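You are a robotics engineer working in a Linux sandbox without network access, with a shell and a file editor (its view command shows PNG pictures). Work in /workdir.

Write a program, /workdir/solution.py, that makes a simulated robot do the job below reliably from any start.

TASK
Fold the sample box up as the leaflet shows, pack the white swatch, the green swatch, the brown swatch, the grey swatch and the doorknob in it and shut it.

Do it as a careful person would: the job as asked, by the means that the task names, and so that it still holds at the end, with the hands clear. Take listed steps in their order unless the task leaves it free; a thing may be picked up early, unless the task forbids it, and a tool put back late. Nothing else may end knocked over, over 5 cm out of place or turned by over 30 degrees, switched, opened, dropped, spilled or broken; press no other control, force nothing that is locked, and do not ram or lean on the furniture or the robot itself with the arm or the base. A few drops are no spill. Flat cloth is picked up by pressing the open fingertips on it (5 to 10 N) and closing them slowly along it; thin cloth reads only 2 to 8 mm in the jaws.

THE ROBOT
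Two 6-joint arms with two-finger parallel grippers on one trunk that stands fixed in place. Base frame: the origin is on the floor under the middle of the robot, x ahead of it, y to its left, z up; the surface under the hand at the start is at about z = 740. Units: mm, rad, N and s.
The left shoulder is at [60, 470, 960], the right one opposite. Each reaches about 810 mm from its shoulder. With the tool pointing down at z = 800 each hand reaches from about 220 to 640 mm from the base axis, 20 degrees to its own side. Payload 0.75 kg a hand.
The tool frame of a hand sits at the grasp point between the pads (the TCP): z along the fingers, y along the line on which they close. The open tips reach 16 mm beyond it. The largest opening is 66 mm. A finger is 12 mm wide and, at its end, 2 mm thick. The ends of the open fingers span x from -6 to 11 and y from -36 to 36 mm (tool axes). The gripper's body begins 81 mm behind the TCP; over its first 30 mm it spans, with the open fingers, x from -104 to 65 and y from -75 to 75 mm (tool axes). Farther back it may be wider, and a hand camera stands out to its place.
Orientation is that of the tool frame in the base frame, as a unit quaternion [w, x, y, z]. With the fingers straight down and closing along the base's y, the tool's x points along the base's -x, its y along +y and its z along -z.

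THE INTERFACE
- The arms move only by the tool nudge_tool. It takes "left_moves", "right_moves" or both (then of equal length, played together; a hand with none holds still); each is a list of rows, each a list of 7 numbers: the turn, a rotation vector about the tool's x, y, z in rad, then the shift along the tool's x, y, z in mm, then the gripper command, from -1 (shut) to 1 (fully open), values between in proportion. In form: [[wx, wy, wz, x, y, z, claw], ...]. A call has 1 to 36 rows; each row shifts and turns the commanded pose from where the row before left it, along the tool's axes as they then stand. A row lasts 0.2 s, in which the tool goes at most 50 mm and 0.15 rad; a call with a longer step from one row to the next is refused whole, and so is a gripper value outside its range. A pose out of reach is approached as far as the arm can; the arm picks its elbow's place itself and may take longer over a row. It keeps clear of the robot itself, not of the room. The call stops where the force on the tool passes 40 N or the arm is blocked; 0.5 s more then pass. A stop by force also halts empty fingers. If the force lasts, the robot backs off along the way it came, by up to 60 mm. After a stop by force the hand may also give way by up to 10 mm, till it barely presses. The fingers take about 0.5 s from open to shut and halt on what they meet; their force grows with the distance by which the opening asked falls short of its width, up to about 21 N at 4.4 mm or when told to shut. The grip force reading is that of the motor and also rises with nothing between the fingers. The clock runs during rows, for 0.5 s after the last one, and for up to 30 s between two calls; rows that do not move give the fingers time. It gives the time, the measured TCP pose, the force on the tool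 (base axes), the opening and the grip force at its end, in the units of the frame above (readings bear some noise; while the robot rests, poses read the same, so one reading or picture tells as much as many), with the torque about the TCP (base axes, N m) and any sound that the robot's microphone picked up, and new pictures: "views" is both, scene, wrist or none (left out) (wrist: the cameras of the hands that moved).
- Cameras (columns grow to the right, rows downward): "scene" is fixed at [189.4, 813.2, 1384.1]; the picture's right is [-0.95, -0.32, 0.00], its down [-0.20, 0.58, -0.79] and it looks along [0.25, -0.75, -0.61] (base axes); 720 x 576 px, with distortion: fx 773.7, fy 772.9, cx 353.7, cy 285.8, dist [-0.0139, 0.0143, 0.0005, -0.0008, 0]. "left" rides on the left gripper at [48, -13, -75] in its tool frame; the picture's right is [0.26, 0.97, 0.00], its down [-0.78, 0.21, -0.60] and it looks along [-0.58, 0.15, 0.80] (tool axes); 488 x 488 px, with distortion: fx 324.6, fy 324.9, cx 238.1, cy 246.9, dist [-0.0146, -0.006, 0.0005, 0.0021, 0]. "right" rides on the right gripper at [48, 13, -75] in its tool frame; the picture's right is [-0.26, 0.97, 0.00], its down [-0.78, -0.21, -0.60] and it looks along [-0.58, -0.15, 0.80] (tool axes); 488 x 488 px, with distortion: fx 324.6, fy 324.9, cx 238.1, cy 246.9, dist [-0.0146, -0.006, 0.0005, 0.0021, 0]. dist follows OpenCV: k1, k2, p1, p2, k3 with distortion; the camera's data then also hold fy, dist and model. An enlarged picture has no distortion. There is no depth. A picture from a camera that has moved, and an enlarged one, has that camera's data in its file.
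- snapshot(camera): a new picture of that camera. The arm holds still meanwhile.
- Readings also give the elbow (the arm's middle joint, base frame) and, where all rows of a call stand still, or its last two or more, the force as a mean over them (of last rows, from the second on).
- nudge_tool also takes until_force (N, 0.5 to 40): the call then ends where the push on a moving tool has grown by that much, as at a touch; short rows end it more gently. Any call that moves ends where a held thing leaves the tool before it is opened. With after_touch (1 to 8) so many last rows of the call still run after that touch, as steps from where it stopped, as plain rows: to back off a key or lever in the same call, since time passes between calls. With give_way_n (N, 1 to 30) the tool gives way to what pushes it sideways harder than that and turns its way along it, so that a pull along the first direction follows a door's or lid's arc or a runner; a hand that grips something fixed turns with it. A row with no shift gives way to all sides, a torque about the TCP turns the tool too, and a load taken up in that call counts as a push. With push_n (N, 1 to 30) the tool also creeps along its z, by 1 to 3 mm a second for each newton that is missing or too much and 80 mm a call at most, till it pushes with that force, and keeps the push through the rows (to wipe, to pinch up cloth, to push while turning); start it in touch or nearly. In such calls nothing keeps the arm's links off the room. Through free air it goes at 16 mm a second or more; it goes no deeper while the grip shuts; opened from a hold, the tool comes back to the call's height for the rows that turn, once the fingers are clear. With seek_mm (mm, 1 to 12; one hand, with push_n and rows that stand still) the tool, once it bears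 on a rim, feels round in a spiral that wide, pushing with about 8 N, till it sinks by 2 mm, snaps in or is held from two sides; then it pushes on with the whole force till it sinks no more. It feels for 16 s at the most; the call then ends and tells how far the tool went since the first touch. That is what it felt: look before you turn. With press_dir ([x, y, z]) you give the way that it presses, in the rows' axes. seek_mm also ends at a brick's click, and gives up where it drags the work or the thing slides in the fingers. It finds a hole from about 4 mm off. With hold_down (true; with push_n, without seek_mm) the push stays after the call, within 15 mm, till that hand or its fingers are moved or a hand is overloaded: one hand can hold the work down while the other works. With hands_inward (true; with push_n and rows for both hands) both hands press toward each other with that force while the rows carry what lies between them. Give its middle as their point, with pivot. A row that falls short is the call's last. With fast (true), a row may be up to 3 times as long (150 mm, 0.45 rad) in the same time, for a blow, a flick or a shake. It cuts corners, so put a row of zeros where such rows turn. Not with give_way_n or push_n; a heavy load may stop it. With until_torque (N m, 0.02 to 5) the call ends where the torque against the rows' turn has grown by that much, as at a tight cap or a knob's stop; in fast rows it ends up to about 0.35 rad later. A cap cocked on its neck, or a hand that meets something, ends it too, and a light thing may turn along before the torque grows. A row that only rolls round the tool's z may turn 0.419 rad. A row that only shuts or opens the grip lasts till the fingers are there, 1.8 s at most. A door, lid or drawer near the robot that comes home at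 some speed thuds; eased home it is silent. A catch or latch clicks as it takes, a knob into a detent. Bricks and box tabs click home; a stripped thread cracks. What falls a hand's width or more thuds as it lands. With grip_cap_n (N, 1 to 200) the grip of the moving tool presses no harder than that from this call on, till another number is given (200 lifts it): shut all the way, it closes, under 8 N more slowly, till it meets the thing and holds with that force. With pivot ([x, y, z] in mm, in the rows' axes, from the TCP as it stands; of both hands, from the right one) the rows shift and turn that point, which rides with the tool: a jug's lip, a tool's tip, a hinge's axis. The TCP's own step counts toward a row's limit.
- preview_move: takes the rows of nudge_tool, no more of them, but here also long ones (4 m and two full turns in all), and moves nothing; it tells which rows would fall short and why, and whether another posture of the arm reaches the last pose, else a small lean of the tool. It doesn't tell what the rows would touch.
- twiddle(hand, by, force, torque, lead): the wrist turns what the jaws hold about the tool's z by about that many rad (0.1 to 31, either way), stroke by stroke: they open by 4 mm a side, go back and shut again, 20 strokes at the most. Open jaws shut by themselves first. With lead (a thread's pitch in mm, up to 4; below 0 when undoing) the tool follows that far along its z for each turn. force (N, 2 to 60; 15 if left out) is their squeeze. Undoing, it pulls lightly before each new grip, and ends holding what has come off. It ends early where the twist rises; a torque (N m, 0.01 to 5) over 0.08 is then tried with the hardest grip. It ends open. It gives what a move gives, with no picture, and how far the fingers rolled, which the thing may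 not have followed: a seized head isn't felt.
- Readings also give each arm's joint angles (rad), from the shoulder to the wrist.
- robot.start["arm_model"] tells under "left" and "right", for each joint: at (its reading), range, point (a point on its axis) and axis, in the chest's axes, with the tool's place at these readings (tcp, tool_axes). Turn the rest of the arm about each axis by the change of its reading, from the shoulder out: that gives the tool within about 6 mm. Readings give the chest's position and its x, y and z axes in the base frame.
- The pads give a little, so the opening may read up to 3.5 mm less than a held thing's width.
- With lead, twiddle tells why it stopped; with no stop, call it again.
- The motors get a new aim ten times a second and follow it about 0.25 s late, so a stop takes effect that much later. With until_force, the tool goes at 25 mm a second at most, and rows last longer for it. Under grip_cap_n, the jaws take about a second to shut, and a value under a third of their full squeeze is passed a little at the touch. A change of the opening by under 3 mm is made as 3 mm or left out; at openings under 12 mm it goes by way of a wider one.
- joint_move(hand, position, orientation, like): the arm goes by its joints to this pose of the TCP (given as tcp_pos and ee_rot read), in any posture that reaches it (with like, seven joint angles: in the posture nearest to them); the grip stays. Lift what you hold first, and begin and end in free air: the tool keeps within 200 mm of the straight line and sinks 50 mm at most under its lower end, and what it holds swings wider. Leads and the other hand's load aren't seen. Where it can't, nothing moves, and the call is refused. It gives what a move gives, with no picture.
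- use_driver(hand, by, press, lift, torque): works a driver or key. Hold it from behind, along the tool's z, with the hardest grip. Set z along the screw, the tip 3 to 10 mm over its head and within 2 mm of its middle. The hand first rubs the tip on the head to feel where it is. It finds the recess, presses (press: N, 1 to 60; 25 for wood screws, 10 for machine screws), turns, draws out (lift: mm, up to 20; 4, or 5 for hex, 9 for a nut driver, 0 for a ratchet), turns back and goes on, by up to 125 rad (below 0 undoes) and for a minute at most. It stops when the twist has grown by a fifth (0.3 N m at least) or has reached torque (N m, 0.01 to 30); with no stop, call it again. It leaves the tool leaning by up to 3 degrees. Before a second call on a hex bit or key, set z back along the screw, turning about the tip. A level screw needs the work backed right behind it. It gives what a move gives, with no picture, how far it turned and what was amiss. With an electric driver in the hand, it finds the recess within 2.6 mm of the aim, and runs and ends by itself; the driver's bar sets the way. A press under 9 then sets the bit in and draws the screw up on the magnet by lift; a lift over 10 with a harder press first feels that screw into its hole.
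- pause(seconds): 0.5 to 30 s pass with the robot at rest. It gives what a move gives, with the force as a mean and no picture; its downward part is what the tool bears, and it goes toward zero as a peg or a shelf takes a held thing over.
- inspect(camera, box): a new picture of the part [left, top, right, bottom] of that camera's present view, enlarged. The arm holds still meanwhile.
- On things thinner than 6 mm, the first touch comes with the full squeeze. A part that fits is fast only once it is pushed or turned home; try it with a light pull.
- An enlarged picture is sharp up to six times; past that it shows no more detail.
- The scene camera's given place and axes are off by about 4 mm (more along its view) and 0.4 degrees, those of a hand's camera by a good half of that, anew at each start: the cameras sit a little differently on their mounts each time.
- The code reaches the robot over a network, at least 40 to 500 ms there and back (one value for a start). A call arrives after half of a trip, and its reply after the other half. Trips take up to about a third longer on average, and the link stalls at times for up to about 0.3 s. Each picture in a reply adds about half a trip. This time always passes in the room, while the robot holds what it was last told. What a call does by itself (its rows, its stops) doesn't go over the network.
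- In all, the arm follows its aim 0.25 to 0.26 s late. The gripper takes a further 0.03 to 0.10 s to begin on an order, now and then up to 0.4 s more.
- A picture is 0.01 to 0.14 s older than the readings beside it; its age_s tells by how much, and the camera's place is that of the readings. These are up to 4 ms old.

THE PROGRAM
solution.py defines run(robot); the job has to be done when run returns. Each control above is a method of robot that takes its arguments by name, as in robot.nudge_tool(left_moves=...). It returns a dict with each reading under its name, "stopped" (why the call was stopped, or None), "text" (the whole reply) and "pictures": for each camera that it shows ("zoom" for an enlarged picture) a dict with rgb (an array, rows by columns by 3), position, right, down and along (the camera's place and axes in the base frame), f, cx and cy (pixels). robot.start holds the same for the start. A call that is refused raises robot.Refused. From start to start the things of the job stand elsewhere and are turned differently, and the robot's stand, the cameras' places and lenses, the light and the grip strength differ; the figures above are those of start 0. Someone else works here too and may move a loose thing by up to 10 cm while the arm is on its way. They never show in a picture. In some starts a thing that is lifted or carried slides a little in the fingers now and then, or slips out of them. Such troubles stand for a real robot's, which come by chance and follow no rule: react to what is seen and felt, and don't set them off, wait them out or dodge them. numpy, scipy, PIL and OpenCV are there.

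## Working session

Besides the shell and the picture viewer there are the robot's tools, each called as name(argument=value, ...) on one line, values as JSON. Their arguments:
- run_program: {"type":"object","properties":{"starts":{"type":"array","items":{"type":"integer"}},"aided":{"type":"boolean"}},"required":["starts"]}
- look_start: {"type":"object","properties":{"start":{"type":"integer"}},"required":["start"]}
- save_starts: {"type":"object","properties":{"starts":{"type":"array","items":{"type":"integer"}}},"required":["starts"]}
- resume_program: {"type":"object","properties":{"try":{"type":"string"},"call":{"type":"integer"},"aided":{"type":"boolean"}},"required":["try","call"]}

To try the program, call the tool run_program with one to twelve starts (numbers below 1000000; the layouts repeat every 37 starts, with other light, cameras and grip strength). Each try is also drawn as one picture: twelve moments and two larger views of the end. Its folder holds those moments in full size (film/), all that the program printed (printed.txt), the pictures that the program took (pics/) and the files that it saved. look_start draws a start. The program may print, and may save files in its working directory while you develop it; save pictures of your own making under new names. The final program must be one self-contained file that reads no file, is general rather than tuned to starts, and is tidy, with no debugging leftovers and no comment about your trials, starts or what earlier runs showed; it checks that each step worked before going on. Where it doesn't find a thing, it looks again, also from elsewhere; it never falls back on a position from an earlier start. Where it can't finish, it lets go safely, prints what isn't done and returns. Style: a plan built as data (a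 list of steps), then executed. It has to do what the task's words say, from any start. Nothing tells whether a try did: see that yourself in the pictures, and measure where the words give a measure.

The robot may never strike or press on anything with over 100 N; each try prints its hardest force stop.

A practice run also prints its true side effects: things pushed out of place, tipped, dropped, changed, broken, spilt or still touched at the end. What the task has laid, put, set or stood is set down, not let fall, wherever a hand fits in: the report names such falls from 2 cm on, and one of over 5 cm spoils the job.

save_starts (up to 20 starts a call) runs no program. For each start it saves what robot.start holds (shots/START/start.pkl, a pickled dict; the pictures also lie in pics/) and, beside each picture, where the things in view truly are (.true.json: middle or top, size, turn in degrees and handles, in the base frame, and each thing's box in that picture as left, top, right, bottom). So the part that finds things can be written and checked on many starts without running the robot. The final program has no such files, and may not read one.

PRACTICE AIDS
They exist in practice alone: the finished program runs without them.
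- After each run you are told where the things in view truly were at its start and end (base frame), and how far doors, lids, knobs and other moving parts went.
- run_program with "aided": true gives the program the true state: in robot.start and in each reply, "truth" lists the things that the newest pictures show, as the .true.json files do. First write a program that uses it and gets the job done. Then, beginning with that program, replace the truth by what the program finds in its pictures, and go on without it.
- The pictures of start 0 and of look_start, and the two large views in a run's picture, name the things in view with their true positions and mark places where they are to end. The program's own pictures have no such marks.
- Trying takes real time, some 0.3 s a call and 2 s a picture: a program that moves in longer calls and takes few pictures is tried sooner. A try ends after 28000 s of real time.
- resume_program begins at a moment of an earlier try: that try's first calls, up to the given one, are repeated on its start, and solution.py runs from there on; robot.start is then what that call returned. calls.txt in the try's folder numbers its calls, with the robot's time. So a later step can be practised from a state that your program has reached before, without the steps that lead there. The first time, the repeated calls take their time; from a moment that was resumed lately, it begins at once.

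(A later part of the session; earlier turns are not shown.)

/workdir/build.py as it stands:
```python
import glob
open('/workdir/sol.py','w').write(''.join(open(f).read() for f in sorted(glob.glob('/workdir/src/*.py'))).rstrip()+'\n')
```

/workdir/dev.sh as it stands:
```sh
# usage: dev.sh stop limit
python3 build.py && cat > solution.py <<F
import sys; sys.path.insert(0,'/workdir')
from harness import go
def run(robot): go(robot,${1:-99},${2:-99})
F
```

```bash
cd /workdir; ls runs/084_start191/pics | grep png | tail -50 | tr '\n' ' '; cat harness.py; cat src/d_sight.py
```

```text
294_right.png 302_right.png 304_right.png 307_left.png 314_right.png 321_right.png 326_left.png 338_left.png 342_right.png 349_left.png 350_left.png 353_left.png 355_left.png 358_left.png 364_scene.png 366_left.png 368_right.png 370_left.png 374_right.png 382_left.png 383_left.png 386_left.png 388_left.png 394_scene.png 396_left.png 398_right.png 400_left.png 404_right.png 411_left.png 413_left.png 416_left.png 418_left.png 424_scene.png 426_left.png 428_right.png 430_left.png 434_right.png 441_left.png 442_left.png 446_left.png 448_left.png 454_scene.png 456_left.png 458_right.png 460_left.png 464_right.png 471_left.png 472_left.png 476_left.png 478_left.png """dev hooks round sol.py: logging against truth, recording, resume"""
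import sol,pickle,copy,time,os,glob,sys,traceback
from sol import *
np.set_printoptions(precision=1,suppress=True,linewidth=200)
TRUE={'right side':'near side','left side':'far side','right front ear':'near front ear','left front ear':'far front ear','right back ear':'near back ear','left back ear':'far back ear','front wall':'front','wall top':'top','inner wall':'inner','back wall':'back','lid':'lid','right lid wing':'near wing','left lid wing':'far wing','lid flap':'tuck'}
SH={'near side':'nS','far side':'fS','near front ear':'nFE','far front ear':'fFE','near back ear':'nBE','far back ear':'fBE','front':'F','top':'T','inner':'I','back':'B','lid':'L','near wing':'nW','far wing':'fW','tuck':'LF'}
class Spy:
    def __init__(s,robot): s.robot,s.start,s.Refused,s.truth,s.fresh,s.calls,s.clock=robot,robot.start,robot.Refused,{},{},0,robot.start['clock']; s.note(robot.start)
    def note(s,r):
        s.fresh={t['name']:t for t in r.get('truth',[])}; s.truth.update(s.fresh); s.last=r; s.clock=r.get('clock',s.clock)
        if r.get('stopped'): log('   ! stop:',r['stopped'][:110])
        for l in r['text'].split('\n'):
            if l.startswith('heard'): log('   !',l[:90])
    def __getattr__(s,n):
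        def call(**k):
            try: r=getattr(s.robot,n)(**k)
            except s.Refused as e: log('   ! refused',e); raise
            s.calls+=1; s.note(r); return r
        return call
    def spot(s):
        b=s.truth.get('sample box'); return None if b is None else np.array([*b['centre'][:2],(b['yaw']%360-180)*DEG])
    def folds(s,fresh=True):
        T=s.fresh if fresh else s.truth; return {n:T['sample box '+k]['now'] for k,n in TRUE.items() if 'sample box '+k in T}
    def brief(s,fresh=True):
        b=s.spot(); return '' if b is None else 'box(%.0f,%.0f,%.0f,t%s) '%(b[0],b[1],b[2]/DEG,s.truth['sample box']['tilt'])+' '.join('%s=%.0f'%(SH[n],a) for n,a in s.folds(fresh).items() if abs(a)>1.5)
    def thing(s,n):
        t=s.truth.get(n); return '' if t is None else '%s(%.0f,%.0f,%.0f y%s t%s)%s'%(n[:5],*t['centre'],t.get('yaw'),t.get('tilt'),'' if n in s.fresh else '?')
LOG=[]; SPY=[None]; REC=[]
def log(*a):
    LOG.append(' '.join(str(x) for x in a))
    with open('log.txt','a') as f: f.write(LOG[-1]+'\n')
def lean_shot(sh):
    c=copy.copy(sh); c.rgb=cv2.imencode('.png',np.clip(sh.rgb+.5,0,255).astype('u1'))[1]; c.redness=cv2.imencode('.png',np.isnan(sh.redness).astype('u1'))[1]; return c
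def fat_shot(c):
    sh=copy.copy(c); rgb,m=(c.rgb,c.redness) if c.rgb.ndim==3 else (cv2.imdecode(c.rgb,1),cv2.imdecode(c.redness,0)>0)
    sh.rgb=rgb.astype('f4'); soft=cv2.GaussianBlur(sh.rgb,(0,0),.8); sh.redness=(soft[...,0]-soft[...,1])/(soft.sum(-1)+20); sh.redness[m]=np.nan; return sh
def relink(B):
    for h,a in B.arms.items(): a.error=B.mean[B.SLOT[h]]
    return B
def record(kind,belief,shot,extra=None):
    os.makedirs('rec',exist_ok=True); spy=SPY[0]
    pickle.dump(dict(kind=kind,belief=belief,shot=lean_shot(shot),truth=dict(spy.truth),fresh=list(spy.fresh),extra=extra,call=spy.calls),open('rec/%03d.pkl'%len(REC),'wb')); REC.append(kind); return len(REC)-1
def where(depth=2):
    f=sys._getframe(depth); out=[]
    while f and len(out)<2:
        if f.f_code.co_filename.endswith('sol.py'): out.append('%s:%d'%(f.f_code.co_name,f.f_lineno))
        f=f.f_back
    return '<'.join(out)
see0,fit0,move0,wait0,choose0,things0,confirm0,init0,carry_out0,cc0=Belief.see,Belief.fit,Rig.move,Rig.wait,Rig.choose,Sighting.things,Sighting.confirm,Sighting.__init__,sol.carry_out,sol.choose_carry; FITS=[]
def fit(s,*a): FITS.append(fit0(s,*a)); return FITS[-1]
def see(s,shot,guesses=(),search=None):
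    spy=SPY[0]
    if spy is None: return see0(s,shot,guesses,search)
    k=record('see',s,shot,(guesses,search)); FITS.clear(); ok=see0(s,shot,guesses,search); f=max(FITS,key=lambda f:f.cover); b=s.box(); t=spy.spot()
    bad=' '.join('%s %.0f/%.0f~%.0f'%(SH[n],b.folds[n],a,s.spread(s.FOLD[n])) for n,a in spy.folds().items() if abs(a-b.folds[n])>2.5)
    if t is None: bad='belief(%s) '%(b.spot*[1,1,1/DEG]).round()+' '.join('%s=%.0f'%(SH[n],a) for n,a in b.folds.items() if abs(a)>2)
    log('    see#%d %s %s n%d w%d%s'%(k,shot.name[0],{True:'ok',False:'NO',None:'none'}[ok],f.matched,f.wrong,' GUESS' if f.guess.any() else ''),'' if t is None else (b.spot-t)*[1,1,1/DEG],bad); return ok
LASTB=['']; FINE=open('/workdir/fine.txt').read().split()
def status(s,hand):
    spy=SPY[0]; a=s.arms[hand]; F=inverse(s.box.frame); tip=place(F@a.tool(),[TIP_CENTRE,0,TIP]); err=tip-place(F@a.goal(),[TIP_CENTRE,0,TIP]); b=spy.brief(); show=b!=LASTB[0]; LASTB[0]=b
    return '%s c%d tip%s e%s w%.1f f%s %s %s'%(hand[0],spy.calls,tip.round(),err.round(),s.width(hand),np.round(s.reply[hand+'_ft_force']),b if show else '',spy.thing(CUR[0]) if CUR[0] in THINGS else '')
def move(s,hand,*ways,**k):
    if SPY[0] is None: return move0(s,hand,*ways,**k)
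    if sys._getframe(1).f_code.co_name in FINE and len(ways)>1:
        for w in ways: move0(s,hand,w,**{**k,'hold':0}); log('     .',status(s,hand),status(s,OTHER[hand]).split(' f[')[0])
        return
    try: move0(s,hand,*ways,**k)
    finally: log('  ',where(),status(s,hand))
def wait(s,t):
    wait0(s,t)
    if SPY[0]: b=SPY[0].brief(); log('   wait',t,'c%d'%SPY[0].calls,'w%.1f %.1f'%(s.width('left'),s.width('right')),b if b!=LASTB[0] else ''); LASTB[0]=b
def choose(s,*a,**k):
    c=choose0(s,*a,**k)
    if SPY[0] and 'choose_carry' not in where(): log('   choice',where(),c.hand[0],tuple(x if isinstance(x,str) else round(float(x)) for x in c.option),'c%.0f'%c.cost)
    return c
def choose_carry(job,name,goals,into):
    r=cc0(job,name,goals,into)
    if SPY[0]: log('   carry',name,r[0],tuple(int(x) for x in r[1]),(np.array(r[2])*[1,1,1/DEG]).round())
    return r
def init(s,belief,shot,in_box=False): init0(s,belief,shot,in_box); s.belief=belief
def told(t):
    tr=SPY[0].truth.get(t.name); d=t.spot[:2] if tr is None else t.spot[:2]-tr['centre'][:2]
    return '%s%s s%.2f d%s%s'%(t.name[:5],'(box)' if t.in_box else '',t.score,d.round(1),'' if tr is None or t.name==KNOB else ' y%.0f'%wrap(t.spot[2]/DEG-tr['yaw'],180))
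def things(s,*a):
    r=things0(s,*a)
    if SPY[0]: log('    things#%d %s'%(record('things',s.belief,s.shot,(s.in_box,a)),s.shot.name[0]),'; '.join(map(told,r.values())))
    return r
def confirm(s,name,spot):
    r=confirm0(s,name,spot)
    if SPY[0]: log('    confirm#%d %s'%(record('confirm',s.belief,s.shot,(s.in_box,name,spot)),s.shot.name[0]),told(r) if r else 'NOT '+name+' %s'%spot[:2].round()+SPY[0].thing(name))
    return r
CUR=['']; STOP=[99]; BASE=[0]; LIMIT=[99]; TROUBLES=[]
def carry_out(job,step):
    spy=SPY[0]; i=[x.title for x in PLAN].index(step.title); CUR[0]=step.arguments[0] if step.arguments else ''
    os.makedirs('state',exist_ok=True); r,rep=job.robot,job.reply; job.robot=None; job.reply={k:v for k,v in rep.items() if k!='pictures'}
    pickle.dump(dict(job=job,i=i,calls=spy.calls,truth=spy.truth),open('state/%02d_%.1f_%.1f.pkl'%(i,spy.clock,rep['left_tcp_pos'][0]),'wb')); job.robot,job.reply=r,rep
    if i>=STOP[0]: raise SystemExit
    log('== %d %s t%.0f c%d'%(i,step.title,spy.clock,spy.calls),spy.brief(False))
    return carry_out0(job,step)
def say(*a):
    e=sys.exc_info()[1]; msg=' '.join(map(str,a)); log('!!!',msg,'<'.join('%s:%d'%(f.name,f.lineno) for f in traceback.extract_tb(e.__traceback__)[::-1] if f.filename.endswith('sol.py')) if e else '', 'c%d'%SPY[0].calls); print(msg[:150])
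    TROUBLES.append(msg)
    if len(TROUBLES)>LIMIT[0]: raise SystemExit
Belief.see,Belief.fit,Rig.move,Rig.wait,Rig.choose,Sighting.things,Sighting.confirm,Sighting.__init__,sol.carry_out,sol.choose_carry,sol.print=see,fit,move,wait,choose,things,confirm,init,carry_out,choose_carry,say
def go(robot,stop=99,limit=99):
    """the whole plan, or from the step whose saved state matches robot.start"""
    spy=SPY[0]=Spy(robot); STOP[0]=stop; LIMIT[0]=limit; t0=time.time(); open('sol_used.py','w').write(open('/workdir/sol.py').read())
    try:
        if spy.clock<1: sol.run(spy)
        else:
            def miss(f): _,t,x=map(float,os.path.basename(f)[:-4].split('_')); return abs(t-spy.clock)/10+abs(x-robot.start['left_tcp_pos'][0])
            f=min(sorted(glob.glob('/workdir/runs/*/state/*.pkl')),key=miss); log('resuming',f,miss(f)); d=pickle.load(open(f,'rb'))
            job=d['job']; relink(job.belief); job.robot=spy; spy.calls=d['calls']; spy.truth={**d['truth'],**spy.truth}
            Job.__init__=lambda s,r:s.__dict__.update(job.__dict__); sol.PLAN=PLAN[d['i']:]; sol.run(spy)
    except SystemExit: pass
    except Exception: log(traceback.format_exc()); print(traceback.format_exc()[-200:])
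    log('== end t%.0f c%d real %.0f'%(spy.clock,spy.calls,time.time()-t0),spy.brief(False),*[spy.thing(n) for n in THINGS])

# ---------------------------------------------------------------------------- seeing the box

class Shot:
    """A picture without its distortion, with the joint readings of the arm that took it."""

    def __init__(self, name, picture, q=None):
        self.name, self.q, self.given = name, q, camera_frame(picture)
        self.focal = np.array([picture['f'], picture.get('fy', picture['f'])])
        self.centre = np.array([picture['cx'], picture['cy']])
        lens = np.vstack([np.c_[np.diag(self.focal), self.centre], [0, 0, 1]])
        rgb = np.asarray(picture['rgb'])
        maps = cv2.initUndistortRectifyMap(lens, np.array(picture.get('dist', [0.0] * 5), float), None,
                                           lens, rgb.shape[1::-1], cv2.CV_32FC1)
        self.rgb = cv2.remap(rgb.astype('f4'), *maps, cv2.INTER_LINEAR, borderMode=cv2.BORDER_REPLICATE)
        soft = cv2.GaussianBlur(self.rgb, (0, 0), 0.8)
        self.redness = (soft[..., 0] - soft[..., 1]) / (soft.sum(-1) + 20)

    def pixels(self, seen):
        """Where points, given in the camera's frame, lie in the picture."""
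        return seen[..., :2] / np.maximum(seen[..., 2:], 1) * self.focal + self.centre

    def slopes(self, blur=1.0):
        """The gradients, to the right and downward, of the colours' logarithms with their hue stressed."""
        soft = np.log(cv2.GaussianBlur(self.rgb, (0, 0), blur) + 8)
        soft = 3 * soft - 2 * soft.mean(2, keepdims=True)
        return cv2.Sobel(soft, cv2.CV_32F, 1, 0) / 8, cv2.Sobel(soft, cv2.CV_32F, 0, 1) / 8


def sample(image, pixels, outside=np.nan):
    if not pixels.size:
        return np.zeros(pixels.shape[:-1] + image.shape[2:])
    rows = pixels.reshape(len(pixels), -1, 2).astype('f4')
    values = cv2.remap(image, rows, None, cv2.INTER_LINEAR, borderValue=[outside] * 3)
    return values.reshape(pixels.shape[:-1] + image.shape[2:])


def contrast(shot, slopes, points, directions):
    """How each colour changes across edges, given in the camera's frame."""
    pixels = shot.pixels(points)
    along = shot.pixels(points + directions) - pixels
    along /= norm(along)[..., None] + 1e-9
    return sample(slopes[0], pixels, 0) * along[..., 1:] - sample(slopes[1], pixels, 0) * along[..., :1]


def climb(score, centre, spans, rounds=3, count=7):
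    """The best place of a score on ever finer grids, and the score there."""
    grid = np.array(list(itertools.product(np.linspace(-1, 1, count), repeat=len(spans)))) * spans
    for _ in range(rounds):
        scores = score(centre + grid)
        centre, grid = centre + grid[scores.argmax()], grid * 2.4 / (count - 1)
    return centre, scores.max()


def clip_near(polygon, depth=15):
    """The part of a polygon that lies in front of the camera."""
    kept = []
    for a, b in zip(polygon, np.roll(polygon, -1, 0)):
        if a[2] >= depth:
            kept.append(a)
        if (a[2] - depth) * (b[2] - depth) < 0:
            kept.append(a + (b - a) * (depth - a[2]) / (b[2] - a[2]))
    return np.array(kept)


def outline_of(box, shot, camera):
    """The box's mask in a picture, and points on its outline with their outward normals there."""
    mask, parts = np.zeros(shot.redness.shape, 'u1'), []
    for index, (name, panel) in enumerate(PANELS.items()):
        frame = inverse(camera) @ box.panel(name)
        for height in (0, CARD):
            face = place(frame, np.c_[panel.outline, np.full(len(panel.outline), height)])
            face = face if face[:, 2].min() > 15 else clip_near(face)
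            if len(face):
                cv2.fillPoly(mask, [np.round(shot.pixels(face) * 8).astype('i4')], 1, shift=3)
        edges = EDGES[name]
        parts.append(np.c_[edges[:, :2] @ frame[:3, :2].T + frame[:3, 3], edges[:, 2:4] @ frame[:3, :2].T,
                           np.tile([*frame[:3, 2] * CARD, index], (len(edges), 1)), edges[:, 4]])
    rows = np.vstack(parts)
    rows = rows[rows[:, 2] > 30]
    along = shot.pixels(rows[:, :3] + rows[:, 3:6]) - shot.pixels(rows[:, :3])
    normal = along[:, ::-1] * [-1, 1] / (norm(along)[:, None] + 1e-9)
    rows, normal = np.vstack([rows, rows]), np.vstack([normal, -normal])
    inner, outer = rows[:, :3], rows[:, :3] + rows[:, 6:9]
    farther = ((shot.pixels(outer) - shot.pixels(inner)) * normal).sum(1) > 0
    points = np.where(farther[:, None], outer, inner)
    beyond = shot.pixels(points)[:, None] + normal[:, None] * np.array([2, 4, 6.5])[:, None]
    bare = (sample(mask.astype('f4'), beyond) < 0.3).all(1)
    bare &= np.tile(norm(along) * inner[:len(along), 2] > 0.15 * shot.focal[0], 2)
    return mask > 0, points[bare], normal[bare], rows[bare, 9].astype(int), rows[bare, 10]


def find_edges(cardness, pixels, normal, reach):
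    """How far along each normal the card gives way to the table; NaN where it does not."""
    steps = np.arange(-np.ceil(reach.max()) - 6, np.ceil(reach.max()) + 6.01, 0.5)
    values = sample(cardness, pixels[:, None] + normal[:, None] * steps[:, None])

    def at(offset):
        return values[:, 12 + offset:values.shape[1] - 12 + offset]

    steps = steps[12:-12]
    drop = np.nan_to_num(at(-2) - at(2))
    fits = (at(-5) + at(-8) + at(-11) > 1.1) & (at(5) + at(8) + at(11) < -1.1)
    score = drop * (fits & (np.abs(steps) <= reach[:, None]))
    best = np.argmax(score * (1 - 0.4 * np.abs(steps) / reach[:, None]), 1)
    near = np.clip(best[:, None] + np.arange(-3, 4), 0, len(steps) - 1)
    weight = np.take_along_axis(drop, near, 1)
    weight = np.maximum(weight - 0.5 * weight.max(1, keepdims=True), 0) + 1e-9
    found = score[np.arange(len(best)), best] > 0.35
    return np.where(found, (steps[near] * weight).sum(1) / weight.sum(1), np.nan)


def edge_slopes(box, shot, camera, points, normal, owners):
    """How each outline point moves along its normal with the camera, the box's spot and each fold."""
    lens = normal * shot.focal / points[:, 2:]
    slope = np.c_[lens, -(lens * points[:, :2]).sum(1) / points[:, 2]]
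    pull, where = slope @ camera[:3, :3].T, place(camera, points)
    creases = np.array([box.crease(name) for name in HINGES])
    swing = np.cross(where[:, None] - creases[:, :3, 3], pull[:, None])
    return np.c_[np.cross(slope, points), -slope, pull[:, :2],
                 np.cross(where - box.frame[:3, 3], pull)[:, 2],
                 (swing * creases[:, :3, 0]).sum(2) * LINEAGE[owners] * DEG]


Fit = namedtuple('Fit', 'guess change doubt cover matched wrong mask')


class Belief:
    """A Gaussian estimate of the arms' and the scene camera's errors, the box's spot and its folds.

    Each picture refines all of them together, from the outline of the card against the table.
    """
    SLOT = {'left': slice(0, 21), 'right': slice(21, 42), 'scene': slice(42, 48)}
    SPOT = slice(48, 51)
    FOLD = {name: 51 + k for k, name in enumerate(HINGES)}
    SPREAD = np.r_[Arm.SPREAD, Arm.SPREAD, [0.4 * DEG] * 3, 4, 4, 7, 60, 60, 20 * DEG, [0.2] * len(HINGES)]
    SHAKE = np.r_[[0.07 * DEG] * 3, [0.35] * 3, np.zeros(3 + len(HINGES))]

    def __init__(self, reply):
        self.mean = np.zeros(len(self.SPREAD))
        self.mean[self.SPOT] = 420, 50, 0
        self.doubt = np.diag(self.SPREAD ** 2)
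        self.arms = {hand: Arm(hand, reply, self.mean[self.SLOT[hand]]) for hand in HANDS}
        self.grey, self.gauged = {}, False

    def box(self, change=None):
        state = self.mean[self.SPOT.start:] + (0 if change is None else change)
        return Box(state[:3], dict(zip(HINGES, state[3:])))

    def camera(self, shot, change=0):
        error = self.mean[self.SLOT[shot.name]] + change
        if shot.name == 'scene':
            return shot.given @ from_twist(error)
        return self.arms[shot.name].camera(shot.q, error)

    def cardness(self, shot):
        """1 for card, -1 for table and 0 for what is grey."""
        return (shot.redness - self.grey[shot.name]) / 0.037

    def balance(self, shot):
        """Finds a camera's colour cast from a picture that shows both the card and the table."""
        seen = place(inverse(self.camera(shot)), grid((260, -450), (600, 450), 8) + [0, 0, TABLE])
        hues, greys = sample(shot.redness, shot.pixels(seen[seen[:, 2] > 30])), np.arange(-0.15, 0.15, 0.001)
        table, card = (np.nansum(np.exp(-((hues - greys[:, None] - side) / 0.012) ** 2), 1) for side in (-0.04, 0.04))
        self.grey[shot.name] = greys[np.argmax(table * card)]

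    def expect(self, name, angle, spread):
        index = self.FOLD[name]
        self.mean[index], self.doubt[index], self.doubt[:, index] = angle, 0, 0
        self.doubt[index, index] = spread ** 2

    def spread(self, index):
        return np.sqrt(self.doubt[index, index])

    def forget(self):
        self.doubt = np.diag(self.SPREAD ** 2)

    def loosen(self, shift, turn, fold=1.2):
        """The box may have slid and turned this much, and its raised flaps have moved."""
        bent = np.abs(self.mean[self.SPOT.stop:]) > 3
        self.doubt += np.diag(np.r_[np.zeros(self.SPOT.start), shift, shift, turn * DEG, bent * fold] ** 2)

    def search(self, shot, shift, turn):
        """The change of the box's spot, within these bounds, with which it covers the most card."""
        box, to_camera = self.box(), inverse(self.camera(shot))
        points = place(inverse(box.frame), box.points())[::2]
        votes = cv2.GaussianBlur(np.nan_to_num(np.clip(self.cardness(shot), -1, 1)), (0, 0), 2)
        best = np.zeros(3)
        for step, turn_step in ((14, 5 * DEG), (4, 1.5 * DEG)):
            line = np.arange(-np.ceil(shift / step), np.ceil(shift / step) + 1) * step
            shifts = best[:2] + np.array(list(itertools.product(line, line)))
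            count, trials = np.ceil(turn * DEG / turn_step), []
            for yaw in best[2] + np.arange(-count, count + 1) * turn_step:
                seen = place(to_camera @ on_table(box.spot + [0, 0, yaw]), points)
                seen = seen + (shifts @ to_camera[:3, :2].T)[:, None]
                depth = np.maximum(seen[..., 2], 60)
                score = (sample(votes, shot.pixels(seen), 0) / depth ** 2).sum(1)
                trials.append((score.max(), *shifts[score.argmax()], yaw))
            best, shift, turn = np.array(max(trials)[1:]), step, turn_step / DEG
        return best

    def sensitivity(self, shot):
        """How the state moves what a picture depends on: its camera, the box's spot and the folds."""
        slot, camera = self.SLOT[shot.name], self.camera(shot)
        matrix = np.eye(len(self.mean))[self.SPOT.start - 6:]
        matrix[:6] = 0
        matrix[:6, slot] = np.transpose([twist(camera, self.camera(shot, 1e-5 * nudge)) / 1e-5
                                         for nudge in np.eye(slot.stop - slot.start)])
        return matrix

    def fit(self, shot, prior, guess, spot):
        """Gauss-Newton fit of the box's outline to a picture, for a guessed change of the folds."""
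        cardness, inverse_prior, doubt = self.cardness(shot), np.linalg.inv(prior), prior
        change, offset = np.r_[np.zeros(6), spot, 0 * guess], np.r_[np.zeros(3), guess]
        for widest in (40, 30, 22, 15, 10, 7, 5, 4, 3):
            camera, box = self.camera(shot) @ from_twist(change), self.box(change[6:] + offset)
            mask, points, normal, owners, tolerance = outline_of(box, shot, camera)
            if len(points) < 8:
                return Fit(guess, change, prior, -np.inf, 0, 0, mask)
            slopes = edge_slopes(box, shot, camera, points, normal, owners)
            noise = np.hypot(0.7, tolerance * shot.focal[0] / points[:, 2])
            reach = np.clip(3 * np.sqrt(((slopes @ prior) * slopes).sum(1)), 3, widest) + noise
            miss = find_edges(cardness, shot.pixels(points), normal, reach)
            found, miss, step = np.isfinite(miss), np.nan_to_num(miss), np.zeros(len(change))
            for _ in range(4):
                scale = np.maximum(reach / 4, noise)
                weight = found / (1 + ((miss - slopes @ step) / scale) ** 2) / (1.5 * scale) ** 2
                doubt = np.linalg.inv(slopes.T @ (slopes * weight[:, None]) + inverse_prior)
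                step = doubt @ (slopes.T @ (weight * miss) - inverse_prior @ change)
            change = change + step
        matched = found & (np.abs(miss - slopes @ step) < 2 * noise)
        across = shot.pixels(points)[:, None] + normal[:, None] * (noise[:, None, None] + 3) * [[-1], [1]]
        sides = sample(cardness, across)
        wrong = ~matched & ((sides < -0.5).all(1) | (sides > 0.5).all(1))
        cover = np.nansum(np.clip(cardness[mask], -1, 1)) - 60 * change @ inverse_prior @ change
        return Fit(guess, change, doubt, cover - 400 * guess.any(), matched.sum(), wrong.sum(), mask)

    def see(self, shot, guesses=(), search=None):
        """Takes in a picture if the box's outline fits it. True if it does, None if too little shows.

        `guesses` are other sets of fold angles that may hold; `search` is a (shift, turn) within
        which the box is looked for first.
        """
        matrix = self.sensitivity(shot)
        prior = matrix @ self.doubt @ matrix.T + np.diag(self.SHAKE ** 2)
        spots, folds = [np.zeros(3)] + ([self.search(shot, *search)] if search else []), self.box().folds
        changes = [np.array([guess.get(name, now) - now for name, now in folds.items()]) for guess in ({}, *guesses)]
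        fit = max((self.fit(shot, prior, change, spot) for spot in spots for change in changes),
                  key=lambda fit: fit.cover)
        if fit.matched < max(45 if search else 18, 4 * fit.wrong):
            return False if fit.wrong > 8 else None
        self.mean[self.SPOT.stop:] += fit.guess
        gain = self.doubt @ matrix.T @ np.linalg.inv(prior)
        self.mean += gain @ fit.change
        self.doubt -= gain @ (prior - fit.doubt) @ gain.T
        self.doubt = (self.doubt + self.doubt.T) / 2
        self.learn_colours(shot, fit.mask)
        return True

    def see_fingertips(self, hand, shots):
        """Finds how a hand's camera sits on its mount, from its open fingers in some pictures."""
        to_camera, parts = inverse(self.arms[hand].mount), np.linspace(0.1, 0.9, 8)[:, None, None]
        corners = np.array([place(to_camera, (FINGERTIP + [0, OPEN / 2, 0]) * [1, side, 1]) for side in (-1, 1)])
        starts, edges = corners[:, :-1].reshape(-1, 3), np.diff(corners, axis=1).reshape(-1, 3)
        points, directions = (starts + edges * parts).reshape(-1, 3), np.tile(edges / 15, (len(parts), 1))
        slopes = [shot.slopes() for shot in shots]

        def score(shifts):
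            return sum(np.sqrt(norm(contrast(shot, slope, points - shifts[:, None], directions))).mean(1)
                       for shot, slope in zip(shots, slopes))

        shift = climb(score, np.zeros(3), [6.5, 6.5, 11], count=15)[0]
        matrix, end = np.zeros((3, len(self.mean))), self.SLOT[hand].stop
        matrix[:, end - 6:end] = np.c_[np.cross(np.eye(3), points.mean(0)).T, np.eye(3)]
        gain = self.doubt @ matrix.T @ np.linalg.inv(matrix @ self.doubt @ matrix.T + np.diag([0.1, 0.1, 0.5]))
        self.mean += gain @ (shift - matrix @ self.mean)
        self.doubt -= gain @ matrix @ self.doubt

    def learn_colours(self, shot, mask):
        cardness = self.cardness(shot)
        around = cv2.dilate(mask.astype('u1'), np.ones((41, 41))) > mask
        card, table = shot.redness[mask & (cardness > 0.3)], shot.redness[around & (cardness < -0.3)]
        if min(len(card), len(table)) > 3000:
            middle = (np.median(card) + np.median(table)) / 2
            self.grey[shot.name] += 0.5 * (middle - self.grey[shot.name])
```

```bash
cd /workdir; python3 - <<'E'
from PIL import Image
fs=['374_right','382_left','383_left','386_left','388_left','394_scene']
W=Image.new('RGB',(488*3,976))
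for i,f in enumerate(fs):
    im=Image.open(f'runs/084_start191/pics/{f}.png').convert('RGB'); im.thumbnail((488,488)); W.paste(im,(488*(i%3),488*(i//3)))
W.save('/tmp/m.png')
E
```

```text
(no output)
```

View /tmp/m.png

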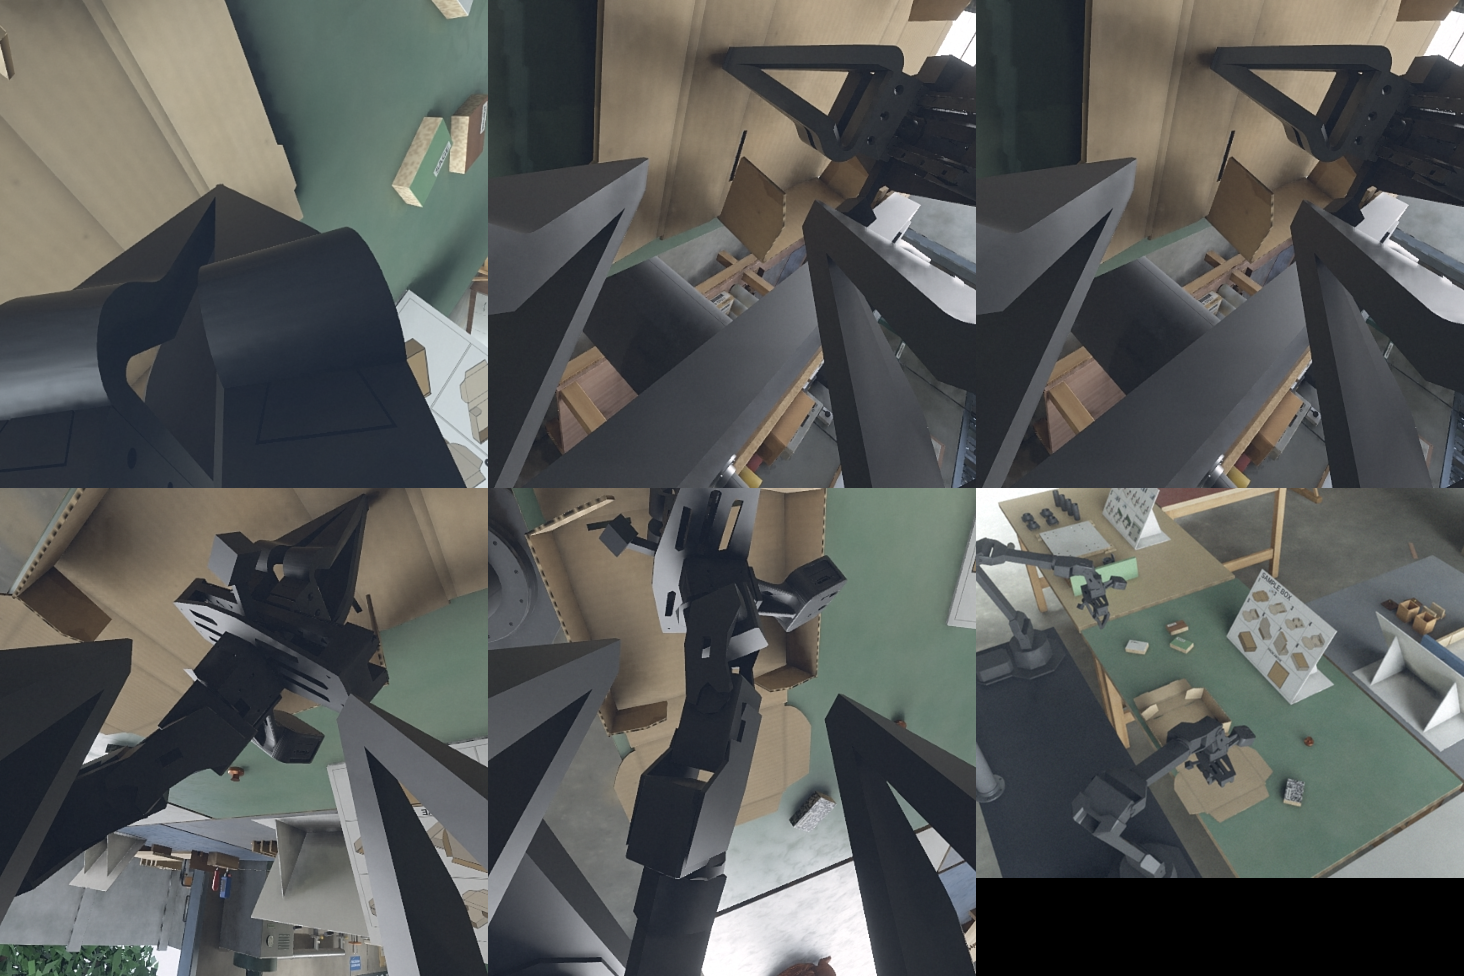

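```bash
cd /workdir; python3 - <<'E'
from PIL import Image
import numpy as np, cv2
def st(f,boxes):
    a=np.array(Image.open(f'runs/084_start191/pics/{f}.png').convert('RGB')).astype('f4')
    s=cv2.GaussianBlur(a,(0,0),.8); r=(s[...,0]-s[...,1])/(s.sum(-1)+20)
    for n,(x0,y0,x1,y1) in boxes.items(): print(f,n,a[y0:y1,x0:x1].reshape(-1,3).mean(0).round(),r[y0:y1,x0:x1].mean().round(3),r[y0:y1,x0:x1].std().round(3))
st('382_left',{'shadow':(20,20,90,140),'shadow near':(90,20,100,140),'card':(120,20,160,140),'table':(170,238,190,246)})
st('388_left',{'table':(380,50,440,150),'card':(280,230,310,300)})
E
grep -h -B1 -A6 "see#.* NO " runs/08[0-3]*/log.txt | grep -c "NO"; grep -c "NO n" runs/08[0-3]*/log.txt | tr '\n' ' '; grep -H "NO n" runs/08[0-3]*/log.txt | cut -c1-170
```

```text
382_left shadow [39. 47. 50.] -0.048 0.004
382_left shadow near [32. 37. 43.] -0.043 0.003
382_left card [124. 112.  95.] 0.034 0.002
382_left table [ 89. 101.  93.] -0.04 0.014
388_left table [113. 132. 118.] -0.049 0.004
388_left card [153. 140. 120.] 0.029 0.008
20
runs/080_start142/log.txt:2 runs/080_start149/log.txt:0 runs/080_start150/log.txt:0 runs/080_start153/log.txt:0 runs/080_start154/log.txt:4 runs/080_start155/log.txt:1 runs/081_start155/log.txt:1 runs/081_start156/log.txt:0 runs/081_start157/log.txt:1 runs/081_start158/log.txt:0 runs/081_start159/log.txt:0 runs/081_start160/log.txt:9 runs/081_start161/log.txt:0 runs/081_start162/log.txt:0 runs/081_start163/log.txt:0 runs/081_start164/log.txt:0 runs/081_start165/log.txt:0 runs/081_start166/log.txt:0 runs/083_start167/log.txt:0 runs/083_start170/log.txt:0 runs/083_start173/log.txt:0 runs/083_start179/log.txt:0 runs/083_start180/log.txt:0 runs/083_start181/log.txt:1 runs/083_start182/log.txt:0 runs/083_start183/log.txt:0 runs/083_start184/log.txt:1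 runs/083_start185/log.txt:0 runs/083_start186/log.txt:0 runs/083_start187/log.txt:0 runs/080_start142/log.txt:    see#85 r NO n21 w18 [3.7 8.3 0.5] nS 76/81~4 T 73/70~5 I 3/8~4
runs/080_start142/log.txt:    see#86 r NO n20 w20 [3.7 8.3 0.5] nS 76/81~4 T 73/70~5 I 3/8~4
runs/080_start154/log.txt:    see#65 l NO n0 w35 [ 0. -1.  0.] T 45/41~4 I -0/6~0
runs/080_start154/log.txt:    see#73 s NO n93 w65 GUESS [ 4.   1.  -1.1] nFE 100/77~6 fFE 90/77~6 F 86/45~6 T 73/54~6
runs/080_start154/log.txt:    see#80 r NO n4 w15 [ 5.4  8.2 -0.7] nS 73/82~4 nFE 100/110~5 F 86/89~5 I 3/8~4
runs/080_start154/log.txt:    see#81 r NO n4 w19 [ 5.4  8.2 -0.7] nS 73/82~4 nFE 100/110~5 F 86/89~5 I 3/8~4
runs/080_start155/log.txt:    see#0 s NO n19 w12 [ 45. -85.   2.] 
runs/081_start155/log.txt:    see#0 s NO n19 w12 [ 45. -85.   2.] 
runs/081_start157/log.txt:    see#111 l NO n38 w10 [ 1. -1.  0.] nBE 94/91~8
runs/081_start160/log.txt:    see#108 s NO n36 w38 [-5.5  0.3  0.2] nBE 95/91~10 B 0/34~6
runs/081_start160/log.txt:    see#112 r NO n8 w20 [-6.8 -0.2 -0.2] nBE 95/91~10 B 5/17~4 L -0/-4~5 nW 97/68~5 LF 65/59~7
runs/081_start160/log.txt:    see#113 r NO n9 w19 [-6.8 -0.2 -0.2] nBE 95/91~10 fBE 94/90~5 L -0/-4~5 nW 97/68~5 LF 65/59~7
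runs/081_start160/log.txt:    see#119 r NO n8 w28 [-7.8  0.4 -0.4] nBE 93/90~10 T 87/91~11 L 1/-3~2 nW 102/77~7
runs/081_start160/log.txt:    see#120 r NO n8 w26 [-7.8  0.4 -0.4] nBE 93/90~10 T 87/91~11 L 1/-3~2 nW 102/77~7
runs/081_start160/log.txt:    see#147 s NO n35 w29 [-6.1  1.2  0.6] nBE 93/90~13 T 78/91~11 B 90/48~6 L 61/35~6 nW 92/96~6
runs/081_start160/log.txt:    see#148 l NO n36 w11 [-6.1  1.2  0.6] T 78/91~11 L 61/35~6 nW 92/96~6
runs/081_start160/log.txt:    see#149 r NO n81 w41 [-6.1  1.2  0.6] T 78/91~11 B 90/48~6 L 61/35~6 nW 92/96~6
runs/081_start160/log.txt:    see#150 l NO n33 w85 GUESS [-6.1  1.2  0.6] nBE 93/90~13 T 78/91~11 L 61/35~6 nW 92/96~6
runs/083_start181/log.txt:    see#70 l NO n29 w9 [-5.9  2.2  0.7] I -0/2~0
runs/083_start184/log.txt:    see#76 r NO n22 w15 [ 4.8  6.8 -0.3] nS 76/81~4 nFE 100/111~5
```

```bash
cd /workdir; bash dev.sh 14 2; cat fine.txt
```

```text
(no output)
```

run_program(starts=[191], aided=true)

```text
start 191: the program ran to its end; ended at 632 s after 302 calls; force stops 0; side effects: none; picture: runs/085_start191/film.png
truly, at the start (base frame, mm): sample box middle [460.0, 70.0, 741.0], turned 175.0 degrees; white swatch middle [372.0, 385.0, 749.0], turned 47.0 degrees; sample box inside top [460.0, 69.0, 743.0], turned 175.0 degrees; green swatch middle [583.0, 357.0, 749.0], turned 118.0 degrees; brown swatch middle [616.0, 460.0, 749.0], turned 178.0 degrees; grey swatch middle [594.0, -334.0, 749.0], turned 175.0 degrees; doorknob middle [712.0, -268.0, 751.0], turned 0.0 degrees; sample box right back ear middle [319.0, -34.0, 741.0], turned to 0.0 degrees (shut 90.0, open 0.0); sample box right lid wing middle [319.0, -151.0, 741.0], turned to 0.0 degrees (shut 90.0, open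 0.0); sample box right side middle [329.0, 82.0, 741.0], turned to 0.0 degrees (shut 90.0, open 0.0); sample box back wall middle [450.0, -47.0, 741.0], turned to -0.0 degrees (shut 90.0, open 0.0); sample box lid middle [440.0, -158.0, 741.0], turned to 0.0 degrees (shut 90.0, open 0.0); sample box right front ear middle [339.0, 199.0, 741.0], turned to -0.0 degrees (shut 90.0, open 0.0); sample box wall top middle [473.0, 216.0, 741.0], turned to -0.0 degrees (shut 90.0, open 0.0); sample box front wall middle [471.0, 187.0, 741.0], turned to -0.0 degrees (shut 90.0, open 0.0); sample box inner wall middle [476.0, 244.0, 741.0], turned to -0.0 degrees (shut 90.0, open 0.0)
truly, at the end (base frame, mm): sample box middle [403.0, -15.0, 742.0], turned -180.0 degrees; white swatch middle [331.0, 441.0, 749.0], turned 41.0 degrees; sample box inside top [403.0, -17.0, 743.0], turned -180.0 degrees; green swatch middle [583.0, 357.0, 749.0], turned 118.0 degrees; brown swatch middle [616.0, 460.0, 749.0], turned 178.0 degrees; grey swatch middle [557.0, -399.0, 749.0], turned -136.0 degrees; doorknob middle [712.0, -268.0, 751.0], turned 0.0 degrees; sample box right front ear middle [319.0, 80.0, 772.0], turned to 76.8 degrees (shut 90.0, open 0.0); sample box left front ear middle [489.0, 80.0, 774.0], turned to 76.7 degrees (shut 90.0, open 0.0); sample box right side middle [291.0, -15.0, 767.0], turned to 78.6 degrees (shut 90.0, open 0.0); sample box front wall middle [402.0, 102.0, 742.0], turned to 0.0 degrees (shut 90.0, open 0.0); sample box inner wall middle [402.0, 151.0, 763.0], turned to 1.4 degrees (shut 90.0, open 0.0); sample box left side middle [517.0, -15.0, 766.0], turned to 72.5 degrees (shut 90.0, open 0.0); sample box right back ear middle [320.0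, -103.0, 772.0], turned to 91.0 degrees (shut 90.0, open 0.0); sample box wall top middle [402.0, 130.0, 744.0], turned to 41.5 degrees (shut 90.0, open 0.0); sample box left back ear middle [490.0, -102.0, 774.0], turned to 91.0 degrees (shut 90.0, open 0.0)
truly, parts that move: sample box right back ear turns from 90 (shut) to 0 (open) degrees: 0 at the start, 0 to 155.2 on the way, 91 at the end; sample box right lid wing turns from 90 (shut) to 0 (open) degrees: 0 at the start, 0 to 0.1 on the way, 0 at the end; sample box right side turns from 90 (shut) to 0 (open) degrees: 0 at the start, 0 to 133.6 on the way, 78.6 at the end; sample box back wall turns from 90 (shut) to 0 (open) degrees: -0 at the start, -0.6 to 0.4 on the way, -0 at the end; sample box lid turns from 90 (shut) to 0 (open) degrees: 0 at the start, 0 to 0.1 on the way, 0 at the end; sample box right front ear turns from 90 (shut) to 0 (open) degrees: -0 at the start, -0 to 132.1 on the way, 76.8 at the end; sample box wall top turns from 90 (shut) to 0 (open) degrees: -0 at the start, -0.1 to 76.3 on the way, 41.5 at the end; sample box front wall turns from 90 (shut) to 0 (open) degrees: -0 at the start, -0.4 to 0.3 on the way, 0 at the end
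Trying to see that the white swatch is out of the way: the white swatch is not where it was.
```

```bash
cd /workdir; sed -n '/== 13/,$p' runs/085_start191/log.txt | cut -c1-190; cat runs/084_start191/pics/382_left.json
```

```text
== 13 prise up the inner wall t522 c253 box(401,-11,0,t0) nS=79 fS=73 nFE=77 fFE=77 nBE=91 fBE=91
   choice choose_crease:1568<crease_flap:1573 l (-15, 0, 1) c1
   steer:1122<make_room:1141 r c254 tip[-117. -363.  225.] e[-3.  1.  0.] w22.7 f[6. 4. 0.] box(401,-11,0,t0) nS=79 fS=73 nFE=77 fFE=77 
   steer:1122<travel:1128 l c255 tip[-16. 172.  50.] e[-1.  1. -0.] w65.9 f[-5.  6.  2.] box(401,-11,0,t0) nS=79 fS=73 nFE=77 fFE=77 nBE=91 
    see#63 l ok n34 w1 [-1.8 -0.5 -0.1] 
   set_astride:1500<stroke:1517 l c257 tip[-16. 170.  13.] e[-1. -1. -2.] w65.9 f[ 0. -2.  3.]  
   land:1026<set_astride:1501 l c258 tip[-16. 170.  16.] e[-1. -1.  0.] w65.9 f[ 6. -6. -4.]  
   land:1027<set_astride:1501 l c259 tip[-16. 171.   4.] e[-1.  0.  2.] w65.9 f[-7.  6.  9.]  
   press:1023<land:1028 l c260 tip[-16. 171.   4.] e[-0.  0.  0.] w65.9 f[ 5. -3. 13.]  
   press:1023<land:1030 l c261 tip[-17. 171.   3.] e[-1.  0. -0.] w65.5 f[ 1. -1. 20.]  
   rock:1488<set_astride:1502 l c262 tip[-17. 171.   3.] e[ 0.  0. -0.] w65.5 f[-6.  6. 22.]  
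   stroke:1532<crease_flap:1582 l c263 tip[-17. 169.   3.] e[ 0. -0.  0.] w60.8 f[ 2. -2. 15.]  
   stroke:1536<crease_flap:1582 l c264 tip[-17. 159.  17.] e[ 0. -4. -3.] w50.0 f[-4. 10. 22.] box(401,-11,0,t0) nS=79 fS=73 nFE=77 fFE=77 nBE=91 fBE=91 
   wait 3 c265 w50.0 22.7 
   stroke:1544<crease_flap:1582 l c266 tip[-16. 168.   6.] e[1. 1. 0.] w65.9 f[ 4. -4.  6.] box(403,-14,0,t0) nS=79 fS=73 nFE=77 fFE=77 nBE=91 
   leave:1037<stroke:1545 l c267 tip[-16. 169.  30.] e[1. 1. 1.] w65.9 f[ 0. -1. -5.]  
    see#64 l ok n31 w0 GUESS [-2.5  0.  -0. ] 
   set_astride:1500<stroke:1517 l c269 tip[-15. 170.  15.] e[ 0. -1.  0.] w65.9 f[ 7. -7. -4.]  
   land:1026<set_astride:1501 l c270 tip[-15. 169.  16.] e[ 0. -1.  0.] w65.9 f[ 6. -7. -6.]  
   land:1027<set_astride:1501 l c271 tip[-17. 170.   4.] e[-2. -1.  2.] w65.9 f[-4.  3. 10.]  
   press:1023<land:1028 l c272 tip[-17. 170.   4.] e[-0.  0. -0.] w65.9 f[ 2. -1. 15.]  
   press:1023<land:1030 l c273 tip[-17. 170.   3.] e[-0.  0. -0.] w65.5 f[ 2. -2. 21.]  
   rock:1488<set_astride:1502 l c274 tip[-17. 170.   3.] e[-0. -0.  0.] w65.9 f[-5.  6. 20.]  
   stroke:1532<crease_flap:1582 l c275 tip[-17. 168.   2.] e[ 0. -0.  0.] w61.9 f[ 4. -4. 12.] box(403,-13,0,t0) nS=79 fS=73 nFE=77 fFE=77 nBE=91 
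   stroke:1536<crease_flap:1582 l c276 tip[-17. 162.  19.] e[ 0. -1. -1.] w59.0 f[-8. 13. 25.] box(403,-13,0,t0) nS=79 fS=73 nFE=77 fFE=77 nBE=91 fBE=91 T=26 I=15 
   wait 3 c277 w59.0 22.7 
   stroke:1544<crease_flap:1582 l c278 tip[-17. 170.   6.] e[0. 1. 0.] w65.9 f[ 5. -4.  3.] box(403,-14,0,t0) nS=79 fS=73 nFE=77 fFE=77 nBE=91 T=9 
   leave:1037<stroke:1545 l c279 tip[-16. 169.  28.] e[ 1. -0. -1.] w65.9 f[ 2. -1. -6.]  
    see#65 l ok n31 w0 [-2.2 -0.2  0. ] 
   choice prise_top:1616<carry_out:2393 l (-25, 0, 1) c0
   choice hold_down:1328<prise_top:1618 r (0, 40, 20, 90) c18
   steer:1122<make_room:1141 l c281 tip[-114.  389.  223.] e[-0. -1. -2.] w65.9 f[ 6. -3.  1.] box(403,-14,0,t0) nFE=77 nBE=91 T=9 
   steer:1122<travel:1128 r c282 tip[ -2. 124.  74.] e[-2.  2. -1.] w0.0 f[ -8. -11.   3.] box(403,-14,0,t0) nS=79 fS=73 nFE=77 fFE=77 nBE=91 fBE=91 T=9 
    see#66 r ok n18 w0 [-2.1 -1.   0.2] 
   land:1026<hold_down:1330 r c284 tip[  4. 123.  24.] e[4. 1. 5.] w0.0 f[-3. -3.  4.]  
   land:1027<hold_down:1330 r c285 tip[  0. 121.   5.] e[ 0. -1.  2.] w0.0 f[-6. -8.  6.]  
   press:1023<land:1028 r c286 tip[ -0. 121.   4.] e[-0. -0. -1.] w0.0 f[1. 2. 9.]  
   press:1023<land:1030 r c287 tip[  0. 121.   4.] e[ 0. -0. -0.] w0.0 f[ 6.  9. 20.]  
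   steer:1122<travel:1128 l c289 tip[-25. 193.  71.] e[-0.  0.  0.] w50.0 f[-4.  3.  4.]  
    see#67 l ok n20 w3 [-1.6 -1.5  0.3] 
   land:1026<prise_top:1621 l c291 tip[-24. 193.  36.] e[1. 0. 1.] w50.0 f[-5.  2.  4.]  
   land:1027<prise_top:1621 l c292 tip[-25. 193.  21.] e[-0.  0.  2.] w50.0 f[-7.  6. 11.] box(403,-14,0,t0) nS=79 fS=72 nFE=77 fFE=77 nBE=91 fBE=91 T=9 
   press:1023<land:1028 l c293 tip[-25. 193.  21.] e[-0.  0. -0.] w49.3 f[2. 0. 9.] box(403,-15,0,t0) nS=79 fS=72 nFE=77 fFE=77 nBE=91 fBE=91 T=9 
   prise_top:1625<carry_out:2393 l c294 tip[-23. 133.  52.] e[2. 2. 2.] w50.4 f[-3.  9.  2.] box(403,-15,0,t0) nS=79 fS=72 nFE=77 fFE=77 nBE=91 fBE=91 T=74 I=11 
   wait 4 c295 w50.8 0.0 box(403,-15,0,t0) nS=79 fS=72 nFE=77 fFE=77 nBE=91 fBE=91 T=76 I=10
   prise_top:1628<carry_out:2393 l c296 tip[-24. 203. 117.] e[ 1.  1. -0.] w50.0 f[ 0. -0. -6.] box(403,-15,0,t0) nS=79 fS=72 nFE=77 fFE=77 nBE=91 fBE=91 T=42 
   leave:1037<prise_top:1629 r c297 tip[ -0. 120.  87.] e[ 0. -0.  3.] w0.0 f[ 4.  4. -5.]  
    see#68 l none n15 w0 [-1.6 -0.5  0.3] T 37/42~8
   choice view:1181<check:1229 l (20, 0, 280) c2
   steer:1122<make_room:1141 r c299 tip[-116. -358.  222.] e[ 1.  2. -2.] w0.0 f[7. 4. 1.] box(403,-15,0,t0) nS=79 fS=72 nFE=77 fFE=77 T=42 
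   steer:1122<travel:1128 l c301 tip[-17.  47. 204.] e[ 1.  0. -1.] w65.9 f[-10.  13.  -3.] box(403,-15,0,t0) nS=79 fS=72 nFE=77 fFE=77 nBE=91 fBE=91 T=42 
    see#69 l ok n83 w0 [-1.9  0.7  0.3] 
== end t632 c302 real 672 box(403,-15,0,t0) nS=79 fS=72 nFE=77 fFE=77 nBE=91 fBE=91 T=42 white(331,441,749 y41.0 t0) green(583,357,749 y118.0 t0) brown(616,460,749 y178.0 t0) grey (557,-399,
{"position": [427.5, 266.4, 863.4], "right": [0.2998, -0.5912, 0.7487], "down": [-0.7871, 0.2903, 0.5444], "along": [-0.5392, -0.7524, -0.3783], "f": 324.6, "cx": 238.1, "cy": 246.9, "fy": 324.9, "dist": [-0.0146, -0.006, 0.0005, 0.0021, 0], "model": "radial", "age_s": 0.038}
```

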